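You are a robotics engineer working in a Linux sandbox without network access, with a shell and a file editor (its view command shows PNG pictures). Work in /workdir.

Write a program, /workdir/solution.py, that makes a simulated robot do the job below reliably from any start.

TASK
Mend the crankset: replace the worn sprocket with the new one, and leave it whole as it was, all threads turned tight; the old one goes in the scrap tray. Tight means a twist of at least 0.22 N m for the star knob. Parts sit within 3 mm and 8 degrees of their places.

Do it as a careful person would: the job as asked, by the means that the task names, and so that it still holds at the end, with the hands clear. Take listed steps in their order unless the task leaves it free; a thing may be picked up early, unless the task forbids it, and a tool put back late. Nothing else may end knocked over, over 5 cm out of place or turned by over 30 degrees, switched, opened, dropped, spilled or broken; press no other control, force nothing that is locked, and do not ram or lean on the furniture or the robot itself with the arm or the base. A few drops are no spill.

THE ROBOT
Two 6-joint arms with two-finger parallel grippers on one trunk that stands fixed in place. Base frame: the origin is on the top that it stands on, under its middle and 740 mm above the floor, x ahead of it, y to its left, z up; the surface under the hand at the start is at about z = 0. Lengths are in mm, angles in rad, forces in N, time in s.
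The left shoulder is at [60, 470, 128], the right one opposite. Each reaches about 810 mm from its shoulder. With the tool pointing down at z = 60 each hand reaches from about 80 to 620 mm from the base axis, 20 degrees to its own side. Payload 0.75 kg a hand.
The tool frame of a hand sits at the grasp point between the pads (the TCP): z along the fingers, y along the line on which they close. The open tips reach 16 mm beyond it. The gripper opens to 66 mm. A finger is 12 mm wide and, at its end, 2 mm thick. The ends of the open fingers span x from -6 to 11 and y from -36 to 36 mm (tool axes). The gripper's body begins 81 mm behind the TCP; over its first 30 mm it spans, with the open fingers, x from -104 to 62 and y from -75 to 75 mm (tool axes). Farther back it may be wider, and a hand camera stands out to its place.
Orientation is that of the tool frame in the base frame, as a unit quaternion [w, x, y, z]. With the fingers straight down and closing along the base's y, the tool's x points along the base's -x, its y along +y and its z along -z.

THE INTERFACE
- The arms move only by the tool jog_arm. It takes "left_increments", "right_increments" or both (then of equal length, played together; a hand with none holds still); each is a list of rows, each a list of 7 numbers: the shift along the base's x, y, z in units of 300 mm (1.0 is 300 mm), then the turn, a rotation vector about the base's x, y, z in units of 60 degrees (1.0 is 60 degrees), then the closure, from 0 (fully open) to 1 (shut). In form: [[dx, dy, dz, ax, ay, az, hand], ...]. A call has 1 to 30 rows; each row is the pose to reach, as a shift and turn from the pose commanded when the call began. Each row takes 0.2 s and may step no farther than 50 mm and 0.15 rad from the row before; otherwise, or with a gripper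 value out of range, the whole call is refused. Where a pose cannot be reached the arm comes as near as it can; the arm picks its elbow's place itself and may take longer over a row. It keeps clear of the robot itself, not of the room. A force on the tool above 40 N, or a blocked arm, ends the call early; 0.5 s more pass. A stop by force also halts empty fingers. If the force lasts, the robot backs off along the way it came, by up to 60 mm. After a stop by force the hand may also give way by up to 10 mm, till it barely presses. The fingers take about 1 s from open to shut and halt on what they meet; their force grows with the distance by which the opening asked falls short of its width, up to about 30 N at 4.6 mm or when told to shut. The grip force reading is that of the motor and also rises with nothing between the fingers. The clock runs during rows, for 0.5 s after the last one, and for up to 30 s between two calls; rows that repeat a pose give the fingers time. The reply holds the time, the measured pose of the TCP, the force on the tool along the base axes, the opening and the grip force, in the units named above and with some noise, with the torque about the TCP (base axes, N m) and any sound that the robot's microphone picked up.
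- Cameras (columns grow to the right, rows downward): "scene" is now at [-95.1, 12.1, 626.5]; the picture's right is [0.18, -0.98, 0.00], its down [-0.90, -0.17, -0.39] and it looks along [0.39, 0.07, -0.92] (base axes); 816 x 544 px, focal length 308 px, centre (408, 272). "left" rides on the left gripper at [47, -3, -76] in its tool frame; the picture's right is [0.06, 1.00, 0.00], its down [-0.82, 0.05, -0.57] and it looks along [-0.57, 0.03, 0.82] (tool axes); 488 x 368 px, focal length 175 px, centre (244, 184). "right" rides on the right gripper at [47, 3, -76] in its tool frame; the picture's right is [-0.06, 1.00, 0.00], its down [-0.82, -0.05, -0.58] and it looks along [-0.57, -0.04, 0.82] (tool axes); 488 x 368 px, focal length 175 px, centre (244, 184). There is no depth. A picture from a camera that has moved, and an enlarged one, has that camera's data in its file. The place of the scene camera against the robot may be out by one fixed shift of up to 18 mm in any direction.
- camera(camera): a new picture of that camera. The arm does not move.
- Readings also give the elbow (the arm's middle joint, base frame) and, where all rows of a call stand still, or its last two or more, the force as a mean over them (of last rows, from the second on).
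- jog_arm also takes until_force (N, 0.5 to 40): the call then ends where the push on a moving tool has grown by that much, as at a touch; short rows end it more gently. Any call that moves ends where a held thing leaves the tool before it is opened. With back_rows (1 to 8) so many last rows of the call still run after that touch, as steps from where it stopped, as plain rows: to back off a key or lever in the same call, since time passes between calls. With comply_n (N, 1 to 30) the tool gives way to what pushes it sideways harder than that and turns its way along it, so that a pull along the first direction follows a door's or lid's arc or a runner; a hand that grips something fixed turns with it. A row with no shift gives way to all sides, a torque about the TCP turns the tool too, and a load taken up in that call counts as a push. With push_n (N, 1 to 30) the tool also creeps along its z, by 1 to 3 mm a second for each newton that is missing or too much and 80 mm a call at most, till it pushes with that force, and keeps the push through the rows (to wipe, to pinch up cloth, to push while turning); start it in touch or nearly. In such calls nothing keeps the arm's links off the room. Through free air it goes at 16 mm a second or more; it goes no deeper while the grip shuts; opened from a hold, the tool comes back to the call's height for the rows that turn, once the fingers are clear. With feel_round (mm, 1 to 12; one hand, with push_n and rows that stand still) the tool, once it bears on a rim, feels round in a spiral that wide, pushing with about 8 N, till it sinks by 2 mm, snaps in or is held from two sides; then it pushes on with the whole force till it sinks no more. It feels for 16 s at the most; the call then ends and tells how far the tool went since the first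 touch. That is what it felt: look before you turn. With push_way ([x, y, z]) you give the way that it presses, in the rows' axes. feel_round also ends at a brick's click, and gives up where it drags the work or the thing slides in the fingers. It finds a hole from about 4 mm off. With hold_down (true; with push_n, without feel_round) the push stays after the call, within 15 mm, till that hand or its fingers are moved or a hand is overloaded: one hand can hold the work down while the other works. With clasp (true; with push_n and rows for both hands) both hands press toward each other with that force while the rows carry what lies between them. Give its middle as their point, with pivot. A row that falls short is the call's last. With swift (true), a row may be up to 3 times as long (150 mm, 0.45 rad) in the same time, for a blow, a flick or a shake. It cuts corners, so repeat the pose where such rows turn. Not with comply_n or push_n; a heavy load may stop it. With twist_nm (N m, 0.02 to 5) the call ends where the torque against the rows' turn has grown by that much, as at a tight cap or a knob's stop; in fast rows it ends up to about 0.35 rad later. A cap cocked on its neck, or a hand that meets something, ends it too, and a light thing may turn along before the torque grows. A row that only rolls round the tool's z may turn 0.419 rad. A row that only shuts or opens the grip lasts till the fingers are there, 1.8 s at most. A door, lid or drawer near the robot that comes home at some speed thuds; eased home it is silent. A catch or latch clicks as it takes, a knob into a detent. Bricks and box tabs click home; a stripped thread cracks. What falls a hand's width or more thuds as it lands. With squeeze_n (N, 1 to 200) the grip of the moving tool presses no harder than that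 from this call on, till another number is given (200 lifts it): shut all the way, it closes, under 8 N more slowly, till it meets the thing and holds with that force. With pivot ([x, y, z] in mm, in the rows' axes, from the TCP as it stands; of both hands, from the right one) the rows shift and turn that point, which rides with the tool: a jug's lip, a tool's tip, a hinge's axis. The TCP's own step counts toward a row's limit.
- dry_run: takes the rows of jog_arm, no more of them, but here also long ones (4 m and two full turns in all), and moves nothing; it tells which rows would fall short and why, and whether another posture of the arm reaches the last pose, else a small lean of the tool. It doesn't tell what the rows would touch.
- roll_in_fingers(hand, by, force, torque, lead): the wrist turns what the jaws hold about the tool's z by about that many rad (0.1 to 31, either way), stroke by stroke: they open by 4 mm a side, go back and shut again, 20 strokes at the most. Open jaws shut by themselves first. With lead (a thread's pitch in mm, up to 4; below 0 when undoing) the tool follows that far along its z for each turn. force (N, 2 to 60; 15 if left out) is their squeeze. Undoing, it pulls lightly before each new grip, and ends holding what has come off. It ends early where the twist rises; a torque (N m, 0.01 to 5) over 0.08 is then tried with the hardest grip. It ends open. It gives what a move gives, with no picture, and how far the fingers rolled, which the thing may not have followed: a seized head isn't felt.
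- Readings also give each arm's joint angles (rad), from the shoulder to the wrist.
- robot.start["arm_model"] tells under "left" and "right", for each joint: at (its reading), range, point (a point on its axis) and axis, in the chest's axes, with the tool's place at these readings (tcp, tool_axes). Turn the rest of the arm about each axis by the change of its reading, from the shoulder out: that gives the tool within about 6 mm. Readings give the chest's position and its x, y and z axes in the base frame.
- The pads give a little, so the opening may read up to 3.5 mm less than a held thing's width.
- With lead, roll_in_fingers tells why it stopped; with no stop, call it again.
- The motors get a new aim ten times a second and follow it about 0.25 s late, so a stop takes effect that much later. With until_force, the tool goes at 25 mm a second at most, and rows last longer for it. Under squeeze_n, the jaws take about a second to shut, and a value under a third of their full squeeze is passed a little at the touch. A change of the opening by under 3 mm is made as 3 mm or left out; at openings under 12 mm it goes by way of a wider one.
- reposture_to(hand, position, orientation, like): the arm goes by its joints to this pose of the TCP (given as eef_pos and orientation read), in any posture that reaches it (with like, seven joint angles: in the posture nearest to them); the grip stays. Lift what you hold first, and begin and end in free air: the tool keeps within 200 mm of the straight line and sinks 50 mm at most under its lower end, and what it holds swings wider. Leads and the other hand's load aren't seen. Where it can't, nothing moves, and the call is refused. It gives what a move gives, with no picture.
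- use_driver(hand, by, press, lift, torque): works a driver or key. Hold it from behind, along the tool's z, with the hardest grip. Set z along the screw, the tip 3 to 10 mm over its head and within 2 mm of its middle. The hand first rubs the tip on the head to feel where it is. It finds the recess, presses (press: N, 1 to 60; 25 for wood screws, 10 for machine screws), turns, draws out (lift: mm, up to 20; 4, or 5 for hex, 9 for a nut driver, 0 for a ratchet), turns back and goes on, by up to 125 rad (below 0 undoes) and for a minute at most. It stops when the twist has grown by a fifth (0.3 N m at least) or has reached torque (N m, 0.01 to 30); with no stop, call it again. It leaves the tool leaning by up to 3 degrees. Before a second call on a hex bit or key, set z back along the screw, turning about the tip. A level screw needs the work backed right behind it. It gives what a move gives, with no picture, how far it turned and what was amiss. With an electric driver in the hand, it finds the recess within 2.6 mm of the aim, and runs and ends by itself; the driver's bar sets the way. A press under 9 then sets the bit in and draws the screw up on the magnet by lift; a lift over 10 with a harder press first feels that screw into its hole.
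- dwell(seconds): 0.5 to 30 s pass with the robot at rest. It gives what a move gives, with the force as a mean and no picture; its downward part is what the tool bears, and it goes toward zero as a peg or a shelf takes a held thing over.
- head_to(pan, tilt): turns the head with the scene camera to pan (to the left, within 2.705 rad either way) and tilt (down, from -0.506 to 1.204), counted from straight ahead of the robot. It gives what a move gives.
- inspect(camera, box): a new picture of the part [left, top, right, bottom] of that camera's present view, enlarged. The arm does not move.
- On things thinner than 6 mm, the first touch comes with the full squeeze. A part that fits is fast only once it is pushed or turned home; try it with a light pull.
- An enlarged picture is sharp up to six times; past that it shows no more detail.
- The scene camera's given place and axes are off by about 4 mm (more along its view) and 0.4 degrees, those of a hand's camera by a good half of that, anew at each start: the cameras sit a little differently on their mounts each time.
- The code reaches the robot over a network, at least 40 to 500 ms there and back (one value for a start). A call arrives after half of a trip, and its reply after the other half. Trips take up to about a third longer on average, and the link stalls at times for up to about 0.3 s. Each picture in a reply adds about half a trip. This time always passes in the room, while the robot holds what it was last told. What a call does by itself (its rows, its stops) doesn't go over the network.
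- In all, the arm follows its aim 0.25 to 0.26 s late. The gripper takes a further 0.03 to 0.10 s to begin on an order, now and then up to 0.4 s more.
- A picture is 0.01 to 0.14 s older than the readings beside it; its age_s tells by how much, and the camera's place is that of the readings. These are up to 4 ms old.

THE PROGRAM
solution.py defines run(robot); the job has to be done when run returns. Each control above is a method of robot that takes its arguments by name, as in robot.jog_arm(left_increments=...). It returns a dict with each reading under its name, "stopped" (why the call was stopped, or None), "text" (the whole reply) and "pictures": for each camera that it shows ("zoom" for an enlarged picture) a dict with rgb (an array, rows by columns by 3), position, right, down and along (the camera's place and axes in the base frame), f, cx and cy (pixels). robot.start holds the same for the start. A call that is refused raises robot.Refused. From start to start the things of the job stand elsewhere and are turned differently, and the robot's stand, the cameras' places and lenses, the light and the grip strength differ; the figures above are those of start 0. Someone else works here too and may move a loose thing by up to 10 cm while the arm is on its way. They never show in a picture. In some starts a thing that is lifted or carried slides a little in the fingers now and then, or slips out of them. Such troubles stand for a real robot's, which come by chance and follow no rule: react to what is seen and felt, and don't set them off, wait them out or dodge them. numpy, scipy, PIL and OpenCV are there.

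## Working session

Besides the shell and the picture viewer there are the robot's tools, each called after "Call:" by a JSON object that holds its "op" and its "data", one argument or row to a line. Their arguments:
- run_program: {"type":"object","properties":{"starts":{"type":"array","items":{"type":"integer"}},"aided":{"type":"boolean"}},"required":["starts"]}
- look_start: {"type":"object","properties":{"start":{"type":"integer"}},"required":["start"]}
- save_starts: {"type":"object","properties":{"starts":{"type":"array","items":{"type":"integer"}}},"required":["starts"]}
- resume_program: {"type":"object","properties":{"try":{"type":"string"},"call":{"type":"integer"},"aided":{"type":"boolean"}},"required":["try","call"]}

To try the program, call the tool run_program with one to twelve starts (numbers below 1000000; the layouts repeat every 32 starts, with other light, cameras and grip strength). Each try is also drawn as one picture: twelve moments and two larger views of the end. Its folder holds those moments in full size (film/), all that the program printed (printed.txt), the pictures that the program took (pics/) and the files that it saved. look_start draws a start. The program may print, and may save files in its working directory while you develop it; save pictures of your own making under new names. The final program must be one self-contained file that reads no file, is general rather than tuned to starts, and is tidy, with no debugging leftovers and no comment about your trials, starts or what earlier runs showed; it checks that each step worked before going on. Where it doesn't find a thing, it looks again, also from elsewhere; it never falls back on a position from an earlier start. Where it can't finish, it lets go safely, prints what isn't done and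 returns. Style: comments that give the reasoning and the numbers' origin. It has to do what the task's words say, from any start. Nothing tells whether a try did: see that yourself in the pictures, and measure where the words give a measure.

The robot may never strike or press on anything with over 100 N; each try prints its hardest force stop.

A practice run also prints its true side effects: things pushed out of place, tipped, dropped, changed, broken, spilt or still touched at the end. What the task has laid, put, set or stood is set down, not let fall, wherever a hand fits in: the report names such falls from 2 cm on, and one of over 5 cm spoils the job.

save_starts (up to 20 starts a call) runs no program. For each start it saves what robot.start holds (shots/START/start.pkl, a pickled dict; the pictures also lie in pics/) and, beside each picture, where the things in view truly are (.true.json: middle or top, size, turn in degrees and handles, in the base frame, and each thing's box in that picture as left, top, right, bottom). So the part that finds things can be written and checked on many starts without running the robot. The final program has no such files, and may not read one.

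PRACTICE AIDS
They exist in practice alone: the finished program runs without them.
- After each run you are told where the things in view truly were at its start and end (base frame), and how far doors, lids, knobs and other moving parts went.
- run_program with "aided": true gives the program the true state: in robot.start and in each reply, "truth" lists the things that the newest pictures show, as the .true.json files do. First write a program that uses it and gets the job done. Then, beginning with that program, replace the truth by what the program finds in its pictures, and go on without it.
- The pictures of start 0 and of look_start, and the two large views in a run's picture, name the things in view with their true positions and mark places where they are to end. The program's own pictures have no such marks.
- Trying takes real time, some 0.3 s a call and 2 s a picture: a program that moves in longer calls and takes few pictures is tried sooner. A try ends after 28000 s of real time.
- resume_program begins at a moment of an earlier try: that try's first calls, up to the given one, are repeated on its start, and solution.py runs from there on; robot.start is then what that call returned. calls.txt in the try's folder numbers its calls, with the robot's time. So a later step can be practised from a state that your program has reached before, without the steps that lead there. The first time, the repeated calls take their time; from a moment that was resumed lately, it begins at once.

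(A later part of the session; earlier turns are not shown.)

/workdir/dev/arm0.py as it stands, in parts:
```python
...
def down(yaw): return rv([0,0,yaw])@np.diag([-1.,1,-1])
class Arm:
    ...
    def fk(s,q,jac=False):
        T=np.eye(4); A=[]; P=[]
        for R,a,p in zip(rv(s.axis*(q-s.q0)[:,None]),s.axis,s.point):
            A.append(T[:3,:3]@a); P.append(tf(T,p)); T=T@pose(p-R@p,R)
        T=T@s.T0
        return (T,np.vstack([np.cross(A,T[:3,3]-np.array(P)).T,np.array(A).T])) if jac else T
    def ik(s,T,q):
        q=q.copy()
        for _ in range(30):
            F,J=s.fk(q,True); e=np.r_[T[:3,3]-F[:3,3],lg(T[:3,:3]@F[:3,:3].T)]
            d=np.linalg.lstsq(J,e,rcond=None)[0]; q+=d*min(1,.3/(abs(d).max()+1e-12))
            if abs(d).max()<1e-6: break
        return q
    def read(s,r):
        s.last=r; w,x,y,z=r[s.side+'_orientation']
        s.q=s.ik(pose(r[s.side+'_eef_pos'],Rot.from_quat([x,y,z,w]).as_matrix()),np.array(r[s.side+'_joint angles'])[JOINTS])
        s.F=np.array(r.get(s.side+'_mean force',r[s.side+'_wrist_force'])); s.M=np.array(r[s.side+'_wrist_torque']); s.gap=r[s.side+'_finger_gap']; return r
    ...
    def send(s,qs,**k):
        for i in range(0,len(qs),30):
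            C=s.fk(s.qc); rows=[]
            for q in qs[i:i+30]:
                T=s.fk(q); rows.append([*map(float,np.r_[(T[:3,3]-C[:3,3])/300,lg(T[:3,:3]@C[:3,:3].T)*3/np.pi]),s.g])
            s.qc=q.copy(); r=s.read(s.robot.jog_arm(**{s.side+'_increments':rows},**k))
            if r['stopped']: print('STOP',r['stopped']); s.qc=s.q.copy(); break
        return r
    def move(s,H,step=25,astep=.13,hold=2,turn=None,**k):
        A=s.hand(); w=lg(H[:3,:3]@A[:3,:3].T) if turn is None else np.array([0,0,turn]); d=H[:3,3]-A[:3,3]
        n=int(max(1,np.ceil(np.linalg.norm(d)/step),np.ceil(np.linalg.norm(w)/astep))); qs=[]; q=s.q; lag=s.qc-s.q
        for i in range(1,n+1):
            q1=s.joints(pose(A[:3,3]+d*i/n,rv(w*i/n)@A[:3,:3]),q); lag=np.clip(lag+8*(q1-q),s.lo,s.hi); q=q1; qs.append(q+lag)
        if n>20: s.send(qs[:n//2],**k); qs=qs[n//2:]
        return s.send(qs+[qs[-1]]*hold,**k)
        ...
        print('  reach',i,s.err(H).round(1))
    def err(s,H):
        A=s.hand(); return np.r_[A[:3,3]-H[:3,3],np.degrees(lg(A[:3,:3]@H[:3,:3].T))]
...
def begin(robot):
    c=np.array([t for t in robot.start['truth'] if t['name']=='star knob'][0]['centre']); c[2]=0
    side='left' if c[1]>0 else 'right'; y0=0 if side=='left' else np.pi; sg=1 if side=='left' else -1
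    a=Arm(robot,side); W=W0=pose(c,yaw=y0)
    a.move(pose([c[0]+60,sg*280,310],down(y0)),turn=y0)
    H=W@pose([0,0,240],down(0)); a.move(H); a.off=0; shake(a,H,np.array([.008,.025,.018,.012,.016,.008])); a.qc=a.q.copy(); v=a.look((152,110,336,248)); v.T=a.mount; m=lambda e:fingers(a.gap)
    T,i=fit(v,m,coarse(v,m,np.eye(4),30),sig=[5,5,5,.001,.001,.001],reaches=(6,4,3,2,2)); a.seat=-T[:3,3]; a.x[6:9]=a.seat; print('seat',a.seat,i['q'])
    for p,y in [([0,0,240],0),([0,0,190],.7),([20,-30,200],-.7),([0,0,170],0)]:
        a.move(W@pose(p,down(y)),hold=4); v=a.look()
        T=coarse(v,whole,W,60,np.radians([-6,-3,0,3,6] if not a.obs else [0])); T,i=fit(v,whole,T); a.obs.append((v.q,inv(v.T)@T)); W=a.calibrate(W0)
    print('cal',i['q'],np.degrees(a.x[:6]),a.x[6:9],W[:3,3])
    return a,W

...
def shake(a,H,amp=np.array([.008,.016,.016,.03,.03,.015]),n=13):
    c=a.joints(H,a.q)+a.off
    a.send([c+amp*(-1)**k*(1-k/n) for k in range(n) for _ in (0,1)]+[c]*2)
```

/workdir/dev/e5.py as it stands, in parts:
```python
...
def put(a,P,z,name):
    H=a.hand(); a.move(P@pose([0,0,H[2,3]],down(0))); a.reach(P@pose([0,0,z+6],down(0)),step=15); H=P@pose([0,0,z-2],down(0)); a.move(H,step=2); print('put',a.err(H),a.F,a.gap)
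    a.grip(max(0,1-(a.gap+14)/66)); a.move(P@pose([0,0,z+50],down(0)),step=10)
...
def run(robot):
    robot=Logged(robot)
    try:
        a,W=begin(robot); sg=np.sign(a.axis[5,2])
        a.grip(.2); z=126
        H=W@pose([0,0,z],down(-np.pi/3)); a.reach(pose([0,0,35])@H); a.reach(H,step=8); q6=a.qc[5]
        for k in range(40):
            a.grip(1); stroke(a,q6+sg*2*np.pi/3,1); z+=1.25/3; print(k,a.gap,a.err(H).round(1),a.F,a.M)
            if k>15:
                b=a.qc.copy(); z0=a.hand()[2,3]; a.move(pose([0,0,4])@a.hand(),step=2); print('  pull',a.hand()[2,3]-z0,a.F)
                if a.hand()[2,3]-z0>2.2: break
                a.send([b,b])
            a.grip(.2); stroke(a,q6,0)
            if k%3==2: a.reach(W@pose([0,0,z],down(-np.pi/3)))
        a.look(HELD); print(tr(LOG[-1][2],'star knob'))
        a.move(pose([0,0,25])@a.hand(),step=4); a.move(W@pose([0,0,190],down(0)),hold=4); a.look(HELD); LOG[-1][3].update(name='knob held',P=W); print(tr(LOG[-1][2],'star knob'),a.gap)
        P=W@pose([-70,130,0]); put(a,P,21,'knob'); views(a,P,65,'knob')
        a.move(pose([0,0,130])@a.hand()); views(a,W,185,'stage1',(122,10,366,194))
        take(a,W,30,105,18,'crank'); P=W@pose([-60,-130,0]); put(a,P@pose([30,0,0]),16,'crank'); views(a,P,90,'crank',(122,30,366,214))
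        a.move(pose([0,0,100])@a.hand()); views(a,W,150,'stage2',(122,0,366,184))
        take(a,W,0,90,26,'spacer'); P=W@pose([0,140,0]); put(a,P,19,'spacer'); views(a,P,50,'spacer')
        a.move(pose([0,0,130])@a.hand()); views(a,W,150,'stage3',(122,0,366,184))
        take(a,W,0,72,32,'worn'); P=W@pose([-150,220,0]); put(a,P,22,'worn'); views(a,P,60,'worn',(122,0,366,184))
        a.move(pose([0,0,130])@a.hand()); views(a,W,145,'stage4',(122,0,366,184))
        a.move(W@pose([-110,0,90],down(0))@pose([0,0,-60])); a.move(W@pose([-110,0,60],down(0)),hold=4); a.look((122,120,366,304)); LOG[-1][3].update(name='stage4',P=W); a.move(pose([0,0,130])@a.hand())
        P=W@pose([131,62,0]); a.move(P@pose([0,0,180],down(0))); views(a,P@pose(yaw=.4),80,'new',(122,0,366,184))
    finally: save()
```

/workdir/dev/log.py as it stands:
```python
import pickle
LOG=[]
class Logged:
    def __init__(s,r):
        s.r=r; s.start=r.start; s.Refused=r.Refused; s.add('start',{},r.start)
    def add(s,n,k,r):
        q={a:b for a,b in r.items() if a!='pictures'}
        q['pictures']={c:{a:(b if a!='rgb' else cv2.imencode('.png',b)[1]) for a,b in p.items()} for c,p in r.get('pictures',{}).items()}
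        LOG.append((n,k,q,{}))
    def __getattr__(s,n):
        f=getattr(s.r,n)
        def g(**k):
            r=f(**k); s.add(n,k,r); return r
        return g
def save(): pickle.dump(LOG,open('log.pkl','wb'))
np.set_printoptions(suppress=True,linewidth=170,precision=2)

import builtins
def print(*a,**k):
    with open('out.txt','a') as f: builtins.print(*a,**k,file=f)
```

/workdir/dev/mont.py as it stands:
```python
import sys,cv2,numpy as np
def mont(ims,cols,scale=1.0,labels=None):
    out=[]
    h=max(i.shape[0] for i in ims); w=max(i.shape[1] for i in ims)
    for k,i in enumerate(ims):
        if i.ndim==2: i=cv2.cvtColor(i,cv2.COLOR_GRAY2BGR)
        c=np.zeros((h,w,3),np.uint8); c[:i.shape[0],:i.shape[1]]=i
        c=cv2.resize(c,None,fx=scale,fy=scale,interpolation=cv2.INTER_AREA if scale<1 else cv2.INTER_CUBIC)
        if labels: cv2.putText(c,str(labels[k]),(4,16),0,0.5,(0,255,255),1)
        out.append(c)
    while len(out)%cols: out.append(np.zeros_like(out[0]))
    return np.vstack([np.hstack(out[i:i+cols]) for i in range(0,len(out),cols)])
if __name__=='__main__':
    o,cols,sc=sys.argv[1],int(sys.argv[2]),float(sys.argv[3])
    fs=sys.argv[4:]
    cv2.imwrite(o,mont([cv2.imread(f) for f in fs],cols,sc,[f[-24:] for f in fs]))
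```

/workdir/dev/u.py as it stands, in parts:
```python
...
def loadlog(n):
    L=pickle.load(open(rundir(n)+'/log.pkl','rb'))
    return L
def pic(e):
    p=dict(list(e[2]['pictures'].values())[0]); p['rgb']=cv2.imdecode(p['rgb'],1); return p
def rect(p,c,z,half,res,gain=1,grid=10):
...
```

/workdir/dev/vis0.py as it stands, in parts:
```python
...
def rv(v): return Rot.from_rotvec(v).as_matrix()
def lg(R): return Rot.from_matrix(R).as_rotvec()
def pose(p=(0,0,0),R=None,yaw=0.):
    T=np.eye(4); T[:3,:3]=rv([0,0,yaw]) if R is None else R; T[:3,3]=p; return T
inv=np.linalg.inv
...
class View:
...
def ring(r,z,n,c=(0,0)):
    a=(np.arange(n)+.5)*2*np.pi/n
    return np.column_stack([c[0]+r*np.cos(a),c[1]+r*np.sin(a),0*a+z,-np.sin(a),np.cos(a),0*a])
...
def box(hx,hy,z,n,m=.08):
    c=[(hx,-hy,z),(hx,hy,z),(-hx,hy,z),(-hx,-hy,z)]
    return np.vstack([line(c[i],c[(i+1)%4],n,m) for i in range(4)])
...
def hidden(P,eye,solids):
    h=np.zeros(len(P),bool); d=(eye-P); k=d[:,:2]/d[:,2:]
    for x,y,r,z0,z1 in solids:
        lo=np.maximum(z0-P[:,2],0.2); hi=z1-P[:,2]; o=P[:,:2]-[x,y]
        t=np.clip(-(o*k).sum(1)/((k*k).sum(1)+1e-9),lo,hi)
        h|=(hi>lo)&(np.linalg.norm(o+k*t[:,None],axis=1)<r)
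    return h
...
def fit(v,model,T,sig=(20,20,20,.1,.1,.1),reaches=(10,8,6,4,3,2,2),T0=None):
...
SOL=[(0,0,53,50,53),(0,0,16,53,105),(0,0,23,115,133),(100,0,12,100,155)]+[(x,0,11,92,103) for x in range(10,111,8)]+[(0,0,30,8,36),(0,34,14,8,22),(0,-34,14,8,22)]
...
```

```bash
cd /workdir; sed 's/  */ /g' runs/009_*/out.txt
```

```text
seat [-0.19 -0.24 -0.05] 0.9135802469135802
cal 0.9861111111111112 [ 0.05 0.04 -0.12 0.64 -0.36 1.37] [ 0.44 -0.32 -0.1 ] [ 148.86 -138.64 -1.04]
 reach 2 [ 0.3 0.6 -0.2 0.1 -0. -0.3]
 reach 2 [-0. -0.7 0.9 -0.1 0.2 -0.2]
0 40.5 [ 1.4 -0.3 1.1 2.4 0.6 119.5] [-2.3 -5.6 -0.7] [-0.48 -0.46 -0.03]
1 40.5 [ 1.1 -0.5 0.7 2.7 0.9 119.7] [-2.4 -4.6 0.1] [-0.41 -0.63 -0.02]
2 40.5 [ 1.4 -0.7 0.7 2.7 0.8 119.9] [-1.8 -3.4 0.8] [-0.5 -0.63 -0.04]
 reach 1 [ 0.3 0.3 0.2 -0. -0. -0.3]
3 40.5 [ 1. -0.9 1.1 2.9 1.1 119.7] [ -2.9 -10. -0.1] [-0.27 -0.58 -0.05]
4 40.2 [ 0.6 -1.7 0.6 3. 1.4 119.3] [ -4.6 -13.4 0.5] [-0.14 -0.34 -0.04]
5 39.9 [ 0.7 -1.2 1. 2.7 1.2 119.8] [-3.5 -9.7 -0.6] [-0.3 -0.56 -0.02]
 reach 4 [-0.1 0. -1. 0.1 0. -0.5]
6 39.9 [ 1.5 -0.3 1.8 2.8 0.2 119.9] [1.7 5.5 0.3] [-0.24 -0.65 -0.04]
7 39.0 [ 2.9 1.8 1.7 3.3 -0.9 119.5] [ 2.2 9. -10.1] [ 0.37 -0.22 -0.04]
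8 39.0 [ 3.2 2.7 2. 3.4 -1.1 119.2] [ 3.4 8. -10.9] [ 0.42 -0.29 -0.06]
 reach 2 [-0.4 -0.5 -0.1 -0.3 0.3 0. ]
9 39.6 [ 1.7 -0.3 3.8 2.8 1.3 119.4] [-2.3 -4.7 0.2] [-0.02 -0.65 -0.03]
10 39.6 [ 1.7 -0.3 3.7 2.9 1.2 119.5] [-1.4 -1.8 -0.2] [-0.15 -0.4 -0.05]
11 39.3 [ 1.4 -0.1 3.5 3.2 1.4 119.2] [-1.9 -5. 0.3] [ 0.21 -0.32 -0.07]
 reach 3 [-0.4 0.4 -0.7 0. 0.1 0. ]
12 39.6 [ 1.1 -1.1 4.9 2.8 1.3 119.9] [ -3.6 -10.6 1.3] [-0.09 -0.55 -0.03]
13 39.0 [ 0.6 -1.4 2.8 2.4 1.4 119.9] [-4. -7.9 0.7] [-0.2 -0.84 -0.05]
14 38.7 [ 0.7 -1.6 2.4 2.3 1.6 119.9] [-4.7 -9.9 0. ] [-0.13 -1. -0.01]
 reach 4 [ 0.8 -0.8 3. 0.3 0.2 -0.2]
15 39.6 [ 1.8 -0.1 9.8 3.1 0.4 119.5] [-0.4 2.5 -7.2] [-0.34 -0.5 -0.03]
16 39.6 [ 1.7 -0.3 12. 3.1 0.2 119.4] [-2.3 -1.4 -1.5] [-0.06 -0.55 -0.07]
 pull 0.5386119160941689 [ -5.75 -0.59 -21.56]
17 39.6 [ 1.2 -1.5 13.2 3.1 0.2 119.5] [-2.1 -3.2 0.5] [-0.26 -0.69 -0.03]
 pull 0.4391085153253016 [ -5.9 -0.23 -24.68]
 reach 4 [-0.5 0.3 0.9 0. -0.2 -0.4]
18 39.6 [ -0.2 -0.5 11.6 3.2 0.6 119.5] [-0.5 -2.3 -4.5] [-0.05 -0.03 -0.04]
 pull 4.7618987487460345 [-0.55 -0.63 -5.43]
[([150.0, -139.0, 134.0], 13.0, 4)]
[([153.0, -138.0, 181.0], -46.0, 1)] 39.6
 reach 4 [ 0.3 0.6 5. 1. -0.8 0.1]
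put [-0.2 -0.47 3.73 0.65 -0.16 -0.37] [-4.52 -3.44 21.07] 39.6
```

```bash
cd /workdir/dev; cat > t5.py <<'E'
from u import *
exec(open('vis0.py').read()); exec(open('arm0.py').read())
L=loadlog(sys.argv[1]); st=L[0][2]
for p in st['pictures'].values(): p['rgb']=cv2.imdecode(p['rgb'],1)
class R: start=st
a=Arm(R,'right'); C=a.fk(a.qc); qc=a.qc
np.set_printoptions(precision=1)
for k,e in enumerate(L[1:int(sys.argv[3])],1):
    if e[0]=='jog_arm':
        rows=np.array(e[1]['right_increments']); r=rows[-1]; C=pose(C[:3,3]+r[:3]*300,rv(r[3:6]*np.pi/3)@C[:3,:3]); a.read(e[2]); qc=a.ik(C,a.q); J=a.fk(a.q,True)[1]
        if k>=int(sys.argv[2]): print(k,len(rows),a.q*1e3,(qc-a.q)*1e3,(J.T@np.r_[a.F/1e3,a.M]),a.gap)
        if len(rows)==28: C=a.fk(a.q)
E
python3 t5.py 9 1 44 | sed 's/  */ /g'
```

```text
1 12 [ 549.4 -370.7 1648.7 -0.4 1872.4 -954.2] [ 15. -16.7 9.3 -11.9 -8.3 3. ] [-0. 0. -2.3 -0.1 -1.1 0. ] 66.0
2 15 [ 899.1 -334.9 1644.9 7.1 1847.4 -2241.2] [ 9.5 -6.6 3.4 -9.6 -21. 1.6] [-0.1 0.3 2.2 -0.1 0.9 0. ] 66.0
3 9 [ 1300.6 -36.6 1589.6 6.2 1615.3 -1841.4] [ 6.1 -7.6 1. -10.6 -21.8 5.4] [ 0. 0.9 2.9 -0. 1.6 -0. ] 66.0
4 28 [ 1300.7 -36. 1590. 8.5 1621.1 -1839.2] [ 3.4 -21.7 9.5 -9.4 -21.6 1.1] [ 0.3 0.4 0.2 0.1 -0. 0. ] 66.0
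6 5 [ 1305.6 -58.1 1599.7 -5.6 1594.4 -1834.8] [ 1.1 -13.1 8.8 1.2 -0.8 -1.3] [-0.1 -0.3 -2.8 -0.1 -1.6 -0. ] 66.0
8 10 [ 1300.9 -53.7 1766.2 7.2 1431.6 -2568.1] [ 8.8 16.3 6.1 -18.8 -7.5 9.2] [ 0.1 -1.1 -1.4 0.1 -0.1 0. ] 66.0
10 15 [ 1393.9 24.3 1640.8 -34.5 1482.3 -1074.5] [ -9.9 15.3 -11.3 20.8 3.7 -6.1] [-0.1 0.9 3. 0. 1.6 -0.1] 66.0
12 10 [ 1306.3 -44.2 1821.6 -8.2 1359.9 -1858.2] [-1.1 -4.4 -0.5 -0.1 5.1 1.6] [ 0.2 -0.2 -2.7 0.1 -1.5 0. ] 66.0
14 2 [ 1305.5 -43.9 1821.3 -8.2 1360. -1859. ] [-0.2 -4.6 -0.2 -0.1 5. 2.5] [ 0.2 -0.3 -2.6 0. -1.6 -0. ] 53.1
15 11 [1322.5 -26.8 1838.6 -34.8 1345.5 -798.4] [-13.7 12.1 4.9 21.9 -9.2 -7.5] [ 0.1 -0.4 -0.2 0. 0.3 -0. ] 53.1
16 4 [1321.7 -25.5 1835. -35.3 1345.9 -793. ] [-16.7 10.8 -9.5 27. -9.4 -17. ] [ 0.1 0.9 2.8 0. 1.6 -0. ] 53.1
17 4 [1307.3 -26.9 1833.6 -12.1 1340.5 -802.7] [-16.5 12.2 -8.1 27.3 -7.7 -22.2] [0.2 0.9 2.6 0. 1.4 0. ] 53.1
18 7 [1307.7 -1.2 1924.6 -10.5 1223.3 -807. ] [-15.4 19.8 1.1 25.9 -4.9 -23.1] [ 0.2 -1.1 -1.4 0.1 -0.1 0. ] 53.1
19 4 [1306. 3.2 1916.5 -9.4 1239.1 -809.2] [-15.8 15.4 -9.3 24.8 -6.2 -20.9] [0.2 0.8 2.8 0.1 1.3 0. ] 53.1
20 4 [1305.8 3. 1915.9 -9.4 1231.6 -806.6] [-15.6 15.6 -8.7 24.9 -12.9 -23.4] [-0. 0.7 2.8 -0. 1.6 0. ] 53.1
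21 2 [1303.4 4. 1914. -10. 1230.6 -811.6] [-13.2 14.6 -6.8 25.4 -11.9 -18.5] [-0.1 0.2 1.9 0.1 1.3 0. ] 40.5
22 8 [ 1282.5 3.7 1914.8 26.5 1229. -2932. ] [ 7.7 14.8 -7.6 -11.1 -10.3 7.5] [ 0.2 0.6 2.3 -0.4 1.5 0. ] 40.5
23 2 [ 1280.8 3. 1915.7 29.6 1226.1 -2934.8] [ 9.4 15.5 -8.5 -14.2 -7.4 10.3] [ 0.1 -0.1 -0.2 0.1 0.1 -0. ] 52.5
24 8 [1301.5 3. 1915.8 -7.4 1222.9 -814.3] [-11.3 15.6 -8.6 22.8 -4.2 -15.8] [-0. 0.7 2.9 0. 1.3 -0. ] 52.5
25 2 [1304.3 4.5 1914.4 -10.5 1227.7 -810.5] [-14.1 14.1 -7.2 25.9 -9. -19.6] [0.1 0.4 1.7 0.2 1.2 0. ] 40.5
26 8 [ 1280. 5.3 1914.5 32.4 1231. -2939.3] [ 10.2 13.3 -7.3 -16.9 -12.3 14.8] [ 0.3 0.2 1.7 -0.5 1.2 0. ] 40.5
27 2 [ 1280.8 5.3 1914.4 30.9 1229.5 -2939.7] [ 9.4 13.2 -7.2 -15.5 -10.8 15.3] [ 0. -0.2 -0.2 0.1 0.1 0. ] 52.5
28 8 [1301.4 3.5 1916.3 -10. 1220.5 -809. ] [-11.2 15. -9.1 25.4 -1.8 -21. ] [-0.1 0.6 2.2 0. 1. 0. ] 52.5
29 2 [1302.5 4. 1915.7 -8.5 1226.4 -808.5] [-12.3 14.6 -8.5 23.9 -7.7 -21.5] [-0.1 0.3 2.2 -0.1 1.4 0. ] 40.5
30 8 [ 1279.8 4.1 1915.9 30.9 1229.3 -2943.5] [ 10.4 14.5 -8.7 -15.5 -10.6 19. ] [ 0.2 0. 1.2 -0.6 1. 0.1] 40.5
31 2 [ 1280.6 4.1 1915.8 29.5 1227.9 -2943.9] [ 9.6 14.4 -8.6 -14.1 -9.2 19.5] [ 0. -0.2 -0.3 -0. 0.1 -0. ] 52.5
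32 8 [1300.2 3. 1915.8 -8.5 1227.2 -815.3] [-10. 15.5 -8.6 23.9 -8.5 -14.8] [ 0.1 0.7 2.5 0.1 1.1 -0. ] 52.5
33 3 [1318.5 4. 1914.1 -36.5 1237.4 -792.1] [ -8.5 15.1 -9.5 21.4 -6.4 -13.8] [-0.2 0.8 2.6 0. 1.1 0. ] 52.5
34 4 [1307.1 4.8 1911.9 -12. 1232.4 -802.7] [-15.8 14.3 -7.3 27.4 -14.4 -27.4] [0.1 0.7 2.8 0.1 1.6 0. ] 52.5
35 2 [1307.5 4.5 1912.3 -14.6 1230.9 -801.5] [-16.1 14.5 -7.7 30. -12.9 -28.6] [-0.1 0.3 2.1 0. 1.3 0. ] 40.5
36 8 [ 1278.3 5.4 1913. 35.2 1235.3 -2941.7] [ 13. 13.7 -8.4 -19.7 -17.3 17.3] [-0. 0.1 3.3 -0.6 2.2 0.1] 40.5
37 2 [ 1279. 5.2 1913.3 33.7 1233.8 -2942.3] [ 12.3 13.9 -8.7 -18.3 -15.8 17.8] [ 0.1 -0.3 -0.4 0.1 0. 0. ] 52.5
38 8 [1303.4 5.3 1912.4 -8. 1222.1 -816.7] [-12. 13.8 -7.8 23.4 -4.1 -13.4] [-0.2 0.4 2.3 -0. 1.1 0. ] 52.5
39 2 [1305.9 6.2 1911.3 -9. 1226.7 -809.4] [-14.5 12.9 -6.7 24.4 -8.7 -20.6] [-0. 0.5 1.9 0.1 1.2 0. ] 40.5
40 8 [ 1277.2 5. 1915.4 38. 1236.3 -2938.4] [ 14.1 14.1 -10.8 -22.6 -18.3 13.9] [ 0.2 -0.1 4.2 -0.3 2.9 0. ] 40.2
41 2 [ 1279.4 5.7 1915.3 39.7 1234.3 -2937.8] [ 11.9 13.4 -10.7 -24.2 -16.3 13.3] [ 0.2 0.1 -0.1 0.2 -0. 0. ] 53.1
42 8 [1299.2 5.7 1913.2 -2.8 1223.7 -820. ] [ -7.8 13.4 -8.7 18.2 -5.7 -10.1] [-0.1 1. 3.1 -0. 1.3 -0. ] 53.1
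43 2 [1303.4 6.8 1911.3 -5.9 1229.5 -814.7] [-12.1 12.3 -6.7 21.3 -11.5 -15.4] [-0. 0.5 2.5 0. 1.5 -0.1] 40.2
```

```bash
cd /workdir/dev; python3 - <<'E'
s=open('arm0.py').read()
s=s.replace("astep=.13","astep=.1")
s=s.replace("""H=W@pose([0,0,240],down(0)); a.move(H); a.off=0; shake(a,H,np.array([.008,.025,.018,.012,.016,.008])); a.qc=a.q.copy(); v=""","""A=[];B=[]
    for y in (-1.05,1.05):
        a.move(W@pose([0,0,200],down(y))); a.shake(); C=a.fk(a.qc)[:3,:3]; A.append(np.hstack([C[:2,:2],np.eye(2)])); B.append(lg(a.fk(a.q)[:3,:3]@C.T)[:2])
    d=np.linalg.solve(np.vstack(A),np.ravel(B)); a.qc=a.ik(a.fk(a.qc)@pose(R=rv([d[0],d[1],0])),a.qc); b=a.qc-a.q; a.lo=b-a.w; a.hi=b+a.w; print('sync',d*1e3,b*1e3)
    a.move(W@pose([0,0,240],down(0))); v=""")
s=s.replace("    def err(","""    def shake(s,n=13):
        amp=np.array([.008,.025,.018,.012,.016,.008]); c=s.qc.copy()
        s.send([c+amp*(-1)**k*(1-k/n) for k in range(n) for _ in (0,1)]+[c]*2)
    def err(""")
open('arm0.py','w').write(s)
s=open('e5.py').read()
s=s.replace("print(k,a.gap,a.err(H).round(1),a.F,a.M)","print(k,a.gap,a.err(W@pose([0,0,z],down(np.pi/3))).round(1),a.F,a.M)")
s=s.replace("put(a,P,21,","put(a,P,22,")
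open('e5.py','w').write(s)
E
cat vis0.py log.py arm0.py e5.py > ../solution.py
```

```text
(no output)
```

Call:
{"op": "run_program", "data": {
  "starts": [0],
  "aided": true
}}

```text
start 0: the program crashed; ended at 544 s after 285 calls; force stops 0; side effects: none; picture: runs/010_start0/film.png
truly, at the start (base frame, mm): new sprocket middle [19.0, -202.0, 11.0], turned -49.0 degrees; shaft spacer middle [150.0, -140.0, 80.0], turned -90.0 degrees; crank arm middle [102.0, -140.0, 122.0], turned -180.0 degrees; star knob middle [150.0, -140.0, 119.0], turned -90.0 degrees; worn sprocket middle [150.0, -140.0, 61.0], turned -90.0 degrees; scrap tray top [130.0, 260.0, 4.0], turned -90.0 degrees; sealed grease tub middle [520.0, -420.0, 30.0], turned -103.0 degrees; scrap tray middle [130.0, 260.0, 16.0], turned -90.0 degrees
truly, at the end (base frame, mm): new sprocket middle [19.0, -202.0, 11.0], turned -49.0 degrees; shaft spacer middle [145.0, -281.0, 9.0], turned -82.0 degrees; crank arm middle [163.0, -9.0, 32.0], turned -179.0 degrees; star knob middle [169.0, -353.0, 14.0], turned -50.0 degrees; worn sprocket middle [292.0, -364.0, 11.0], turned -89.0 degrees; scrap tray top [130.0, 260.0, 4.0], turned -90.0 degrees; sealed grease tub middle [520.0, -420.0, 30.0], turned -103.0 degrees; leaflet middle [407.0, -20.0, 133.0], turned -79.0 degrees; scrap tray middle [130.0, 260.0, 16.0], turned -90.0 degrees
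Traceback (most recent call last):
  File "solution.py", line 269, in run
    take(a,W,0,72,32,'worn'); P=W@pose([-150,220,0]); put(a,P,22,'worn'); views(a,P,60,'worn',(122,0,366,184))
                                                                          ~~~~~^^^^^^^^^^^^^^^^^^^^^^^^^^^^^^^
  File "solution.py", line 236, in views
    a.move(P@pose([0,0,z])@pose(p,down(y)),hold=4); a.look(box if p[0]<30 else (box[0],0,box[2],box[3]-box[1])); LOG[-1][3].update(name=name,P=P)
    ~~~~~~^^^^^^^^^^^^^^^^^^^^^^^^^^^^^^^^^^^^^^^^
  File "solution.py", line 179, in move
    return s.send(qs+[qs[-1]]*hold,**k)
           ~~~~~~^^^^^^^^^^^^^^^^^^^^^^
  File "solution.py", line 170, in send
    s.qc=q.copy(); r=s.read(s.robot.jog_arm(**{s.side+'_increments':rows},**k))
                            ~~~~~~~~~~~~~~~^^^^^^^^^^^^^^^^^^^^^^^^^^^^^^^^^^^
  File "solution.py", line 107, in g
    r=f(**k); s.add(n,k,r); return r
Refused: row 1 steps farther than a row can; nothing moved
```

```bash
cd /workdir; sed 's/  */ /g' runs/010_*/out.txt
```

```text
sync [ -3.17 -8.83 -21.2 7.35] [ 0.88 -15.08 3.33 -1.45 -10.65 0.84]
seat [-0.21 -0.24 -0.01] 0.9135802469135802
cal 0.9861111111111112 [ 0.37 0.02 -0.25 0.55 -0.12 2.35] [ 0.46 -0.26 -0.02] [ 147.27 -138.55 -0.1 ]
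 reach 4 [-0.2 0.9 -0.4 0.2 -0.2 0.1]
 reach 4 [-0.1 0.7 0.2 -0. -0.1 0.2]
0 40.5 [ 0.6 -0.9 -0.2 -0.6 -0.1 -0.4] [ -1.5 -10.9 -0.1] [ 0.45 0.42 -0.09]
1 40.5 [ 0.2 -1.7 -0.3 -1.2 -0.3 -0.1] [ -2.5 -11.7 8.7] [ 0.31 -0.01 -0.05]
2 40.5 [ 0.3 -1.3 -0.6 -1. 0. -0.6] [ -1.9 -11.5 8.2] [ 0.24 0.05 -0.09]
 reach 0 [-0.1 -0.1 0.5 0.3 -0. -0.2]
3 40.5 [ 1.6 0.1 0.8 0.6 0. -0.8] [ 4.1 11.7 0.5] [ 0.24 0.45 -0.07]
4 39.6 [ 2.5 1.8 0.8 1.2 -0.2 -0.7] [ 5.1 15.1 -5.2] [ 0.12 0.22 -0.04]
5 39.6 [ 2. 1.2 0.7 0.9 -0.2 -0.9] [ 3.9 12.3 -0.6] [ 0.13 0.23 -0.01]
 reach 2 [-0.2 0.4 -0.4 0.1 0.1 -0.1]
6 39.3 [ 0.9 -0.5 -1. -0.7 0.3 -0.6] [-2.4 -8.6 -0.4] [ 0.31 -0.09 -0.03]
7 39.3 [ 0.7 -0.8 -1.1 -0.8 0.2 -1. ] [-1.8 -7.2 7.2] [ 0.2 -0.1 -0.07]
8 39.6 [ 0.6 -1. -1.1 -1. 0.3 -0.7] [ -4.1 -11.3 9.6] [ 0.13 -0.19 -0.06]
 reach 4 [-0.6 0.1 0.3 -0. -0.1 0.3]
9 39.6 [ 0.7 -0.7 0.8 -0.2 -0.1 -0.4] [ 0.2 -3. -0.4] [ 0.22 -0.04 -0.06]
10 39.6 [-0.1 -2. 1.7 -0.5 -0.1 -0.6] [-0.7 -6.6 0.3] [ 0.33 0.36 -0.09]
11 39.6 [ 0.7 -1. 1.3 -0.2 -0.2 -0.2] [ 0.8 -3.9 -0.5] [ 0.18 0.06 -0.05]
 reach 2 [-0.1 -0. -0.9 -0.1 0.2 -0.1]
12 39.6 [ 0.4 -0.9 -0.2 -0.6 0.3 -0.5] [ -2.5 -13. 0.7] [ 0.28 0.04 -0.1 ]
13 39.6 [ 0.4 -1.3 -0.3 -0.7 0.3 -0.6] [ -3.4 -15. -0.2] [ 0.2 -0.04 -0.04]
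14 39.9 [ 0.2 -1.8 -1.2 -0.9 0.3 -0.5] [ -3.3 -13.3 8.4] [ 0.05 -0.3 -0.05]
 reach 1 [ 0.6 0.4 0.3 0.1 -0.1 -0.1]
15 39.9 [ 0.6 -0.9 0.2 -0.5 -0.1 -0.6] [ -3.3 -14.4 0. ] [ 0.27 0.2 -0.03]
16 39.9 [ 0.1 -1.8 -1.2 -1. -0. -0.5] [ -3.7 -13.2 7.2] [ 0.16 -0.21 -0.11]
 pull 0.29778746568794645 [ 0.38 -1.26 -26.84]
17 39.9 [-0.1 -1.9 -1.2 -1.2 -0. -0.3] [ -3.2 -13.6 8.9] [ 0.08 -0.3 -0.09]
 pull 0.2967784173296195 [ 0.35 -1.35 -26.99]
 reach 0 [-0.2 -0. 0.4 0.3 0.2 -0.3]
18 39.9 [ 1.1 -1. 0.3 0.1 0.3 -0.4] [ 3. 10.5 -0.3] [ 0.04 -0.01 0.01]
 pull 5.291557727822919 [ 0.08 -0.94 -5.8 ]
[([150.0, -140.0, 132.0], 10.0, 1)]
[([148.0, -139.0, 184.0], -50.0, 1)] 39.9
 reach 4 [-0.3 0. -0.1 0.1 -0. 0. ]
put [-0.07 0.23 1.53 0.19 -0.04 0.23] [0.05 0.85 8.37] 39.9
 reach 2 [-0.1 0.3 0.9 0.2 0. -0.4]
 reach 4 [ 0.9 3.5 3.3 0.6 -0.2 -1.2]
grip crank 17.4 [ 0.93 1.04 3.47 -0.08 -0.24 -1.9 ] [-1.54 -6.26 -0.96]
 up [ 1.2 0. 0.9 -0.3 -0.1 0.1] [-0.58 -1.47 -2.23] 17.1
 up [-0.8 1.5 1.1 0. -0.1 0.2] [ 0.27 -0.38 -6.61] 17.1
 up [ 0.2 1.7 1.1 0. 0. -0.1] [-0.73 -0.44 -6.41] 17.1
[{'name': 'crank arm', 'centre': [97.0, -138.0, 193.0], 'size': [124.0, 28.0, 66.0], 'yaw': 180.0, 'tilt': 10, 'foot_top_z': [150.0, 237.0]}]
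 reach 4 [-0.2 -0.8 1.9 -0.1 0.1 -0.3]
put [ 0.2 0.77 7.96 0.4 -0.59 0.6 ] [-0.45 -3.26 23.99] 17.1
 reach 4 [ 1. 1.1 1.7 0.2 -0.3 -0.6]
 reach 4 [ 0.9 0.7 0.4 0.2 -0.1 -0.2]
grip spacer 24.6 [ 0.96 0.56 0.92 0.06 -0.06 -0.21] [-0.74 -1.37 -1.06]
 up [ 1. -0.5 -1.4 -0. -0.1 0.2] [ 0.96 0. -6.12] 24.6
 up [ 0.7 0.1 -0.9 -0. -0.1 0.2] [ 0.3 -0.91 -6.13] 24.6
 up [ 1.2 0.2 -0.8 -0. -0.2 0.2] [ 0.27 -0.76 -5.92] 24.6
 up [ 0.8 0.4 -1.2 0.1 -0.1 0.2] [-0.24 -0.87 -6.38] 24.6
 up [ 0.9 0.5 -0. 0.2 -0.1 0.1] [-0.37 -0.69 -5.94] 24.6
[{'name': 'shaft spacer', 'centre': [150.0, -139.0, 179.0], 'size': [26.0, 26.0, 18.0], 'yaw': -90.0, 'tilt': 0, 'foot_top_z': [170.0, 188.0]}]
 reach 4 [-1.9 0.3 -0.3 -0.3 0.1 0.3]
put [-0.29 0.31 2.87 0.2 -0.17 0.1 ] [-2.26 -2.92 19.19] 24.6
 reach 2 [ 0.3 -0.3 -0.3 0.1 -0.1 0. ]
 reach 0 [ 0. 0.6 -0.4 0.1 -0.1 0.1]
grip worn 31.2 [-0.28 0.28 -1.41 -0.17 -0.08 -0.35] [0.96 1.52 5.06]
 up [ 0.2 -0.1 -2.4 -0.4 0. 0. ] [-2.69 0.5 -9.43] 31.2
 up [ 0.1 -0. -2.1 -0.4 0. -0.1] [-3.23 -0.66 -8.92] 31.2
 up [ 0.2 -0.1 -2.7 -0.3 0.1 0. ] [-2.7 0.29 -9.6 ] 31.2
 up [-0. -0.5 -1.5 -0.3 0.1 -0.2] [-1.74 0.02 -8.86] 31.2
 up [ 1. -0.3 -1.3 -0.3 -0.2 0.2] [-0.22 -0.53 -8.34] 31.2
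 up [ 0.5 0.7 -1.6 -0.4 -0. -0.1] [ 0.33 -0.76 -7.95] 31.2
 up [ 0.8 0.5 -1.3 -0.4 0.1 0.5] [-0.37 -0.11 -7.87] 31.2
[{'name': 'worn sprocket', 'centre': [150.0, -138.0, 179.0], 'size': [102.0, 102.0, 21.0], 'yaw': -90.0, 'tilt': 0, 'foot_top_z': [168.0, 190.0]}]
 reach 4 [-0.2 -0.2 0.9 0.1 0.2 0.1]
put [-3.2 -3.88 0.29 -0.75 0.04 -0. ] [-1.21 -1.48 13.2 ] 31.2
```

```bash
cd /workdir/dev; cat > t6.py <<'E'
from ba import *
L=loadlog(10); ims=[]; lab=[]; last=None
for k,e in enumerate(L):
    if e[0]=='inspect':
        t=[(t['centre'],t['yaw']) for t in e[2]['truth'] if t['name']=='star knob']
        if t and t!=last: print(k,e[2].get('time_s'),t); last=t
    if 'name' in e[3]: ims.append(np.clip((pic(e)['rgb'][:,:,::-1]/255.)**.75*270,0,255).astype('uint8')); lab.append(f"{k} {e[3]['name']}")
print(lab)
sel=[0,1,3,5,7,9,10,11,13,15,18,19,20,21,24,25,27,29,30,31]
cv2.imwrite('m.png',mont([ims[i] for i in sel],4,.85,[lab[i] for i in sel]))
E
python3 t6.py
```

```text
9 None [([150.0, -140.0, 119.0], -90.0)]
126 None [([150.0, -140.0, 132.0], 10.0)]
129 None [([148.0, -139.0, 184.0], -50.0)]
140 None [([216.0, -272.0, 14.0], -49.0)]
237 None [([169.0, -353.0, 14.0], -50.0)]
['129 knob held', '140 knob', '142 knob', '144 knob', '146 knob', '149 stage1', '151 stage1', '153 stage1', '155 stage1', '168 crank on', '173 crank held', '186 crank', '188 crank', '190 crank', '192 crank', '195 stage2', '197 stage2', '199 stage2', '201 stage2', '217 spacer on', '224 spacer held', '237 spacer', '239 spacer', '241 spacer', '243 spacer', '246 stage3', '248 stage3', '250 stage3', '252 stage3', '260 worn on', '269 worn held', '282 worn', '284 worn']
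```

View /workdir/dev/m.png

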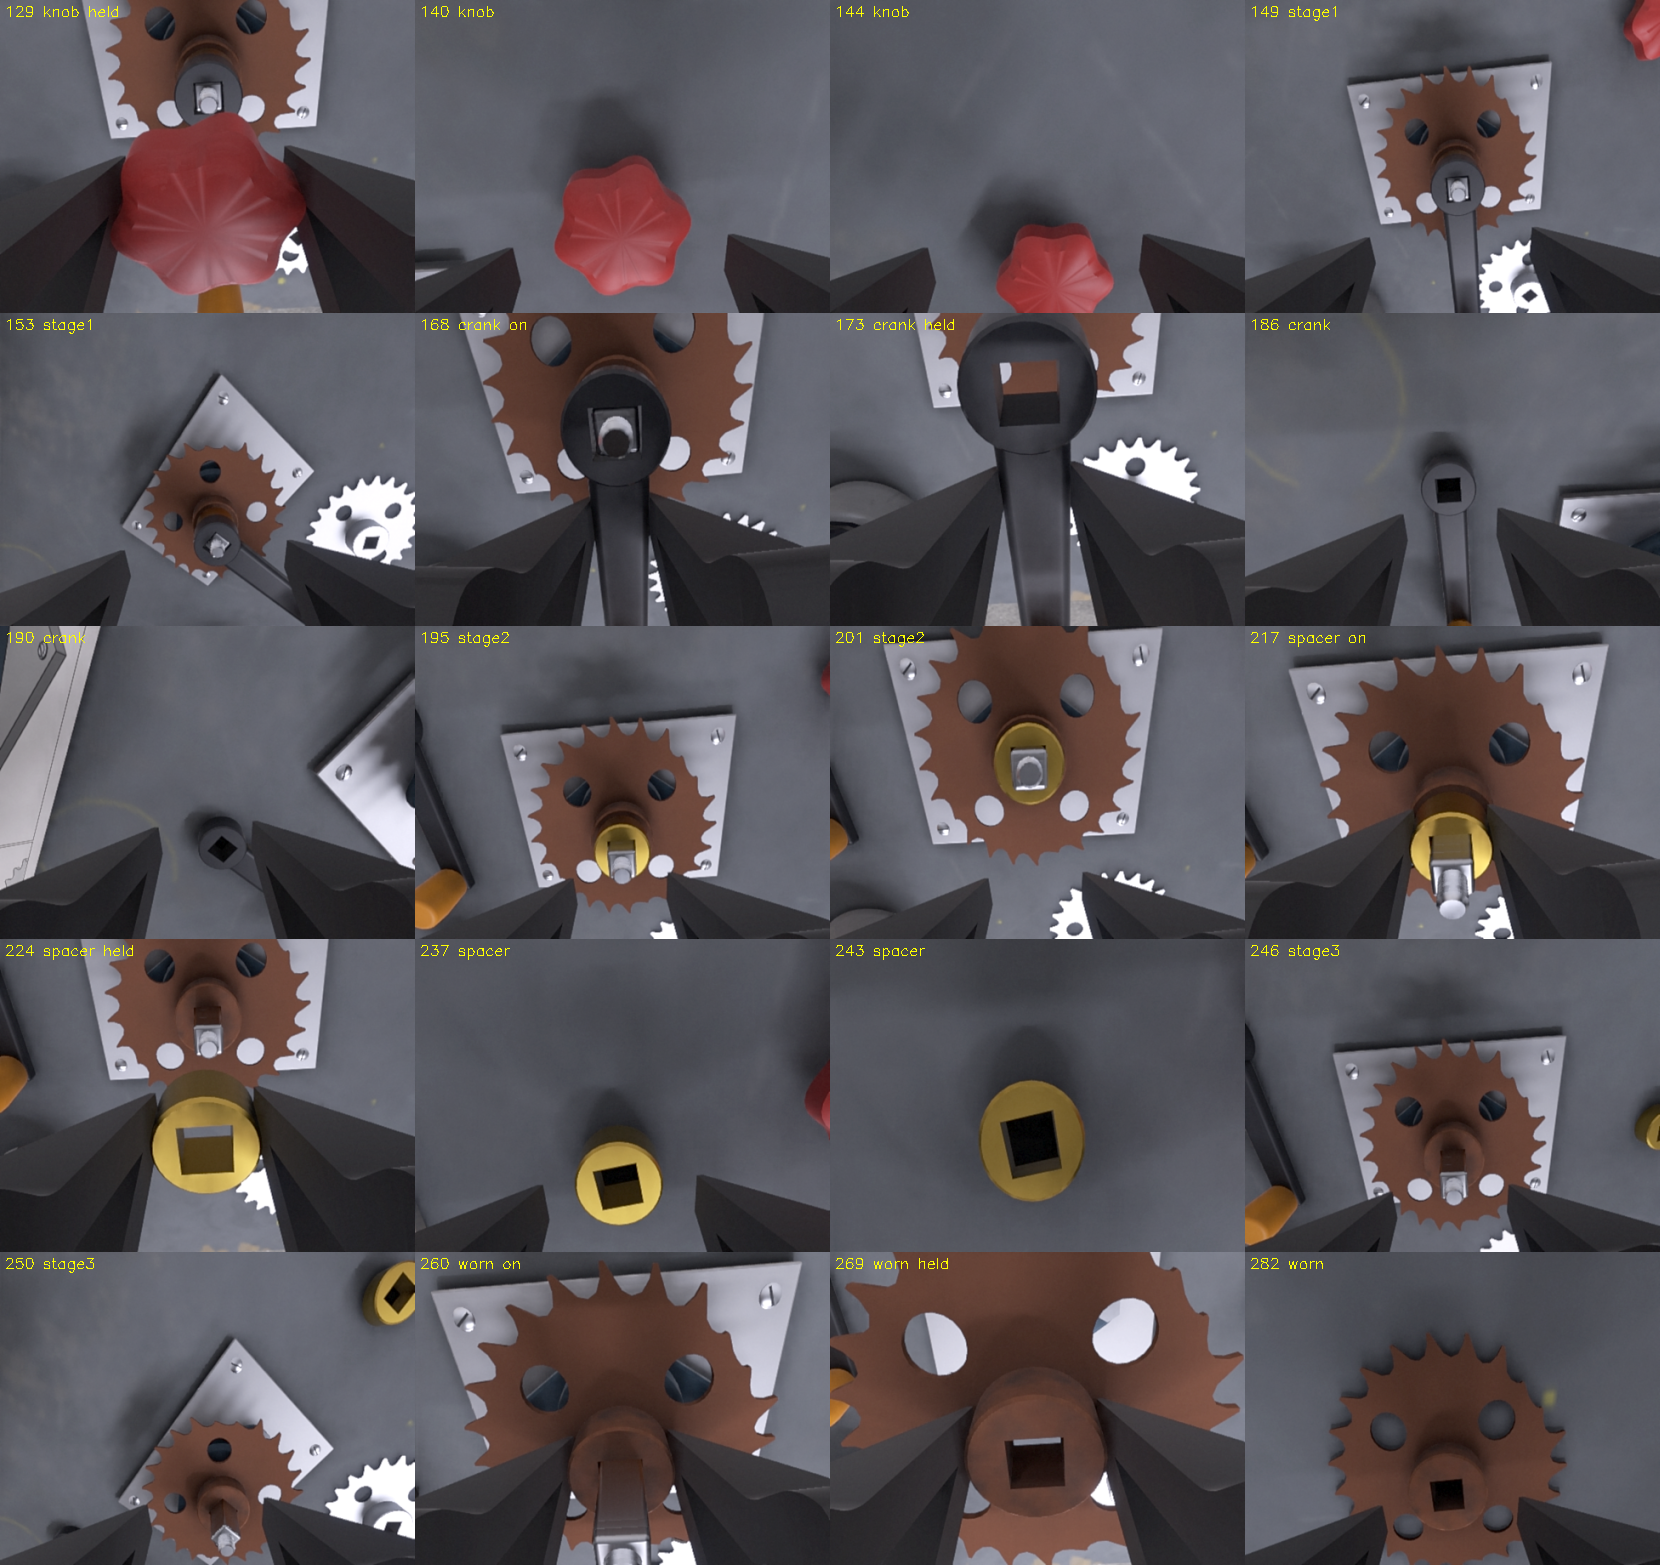

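```bash
cd /workdir/dev; cat > t7.py <<'E'
from ba import *
L=loadlog(10)
def V(k):
    v=View(pic(L[k])); v.T=L[k][3]['T']; return v
def P2(v): return dict(rgb=v.rgb,position=v.T[:3,3],right=v.T[:3,0],down=v.T[:3,1],along=v.T[:3,2],f=v.f,cx=v.c[0]+.5,cy=v.c[1]+.5)
def whole(eye):
    E=np.vstack([box(50,70,8,40,.02)]+[ring(7.3,53,14,(a*22,b*22)) for a in (1,-1) for b in (1,-1)])
    return E[~hidden(E[:,:3],eye,SOL)]
if __name__=='__main__':
  ims=[];lab=[]
  for z in (104,114):
    for k in (168,195,197,201,217):
        v=V(k); T,i=fit(v,whole,L[k][3]['P']); v.T=inv(T)@v.T
        ims.append(rect(P2(v),(0,0),z,16,.1,1.6,2)); lab.append(f'{z} {v.T[:3,3].round()}')
  for k,z,h in ((146,26,32),(140,26,32),(192,16,32),(282,3,64),(186,13,128)):
        v=V(k); v.T=inv(L[k][3]['P'])@v.T; ims.append(rect(P2(v),(0,0),z,h,h/160,1.9,10)); lab.append(f'{z} {v.T[:3,3].round()}')
  cv2.imwrite('m.png',mont(ims,5,1,lab))
E
python3 t7.py
```

```text
(no output)
```

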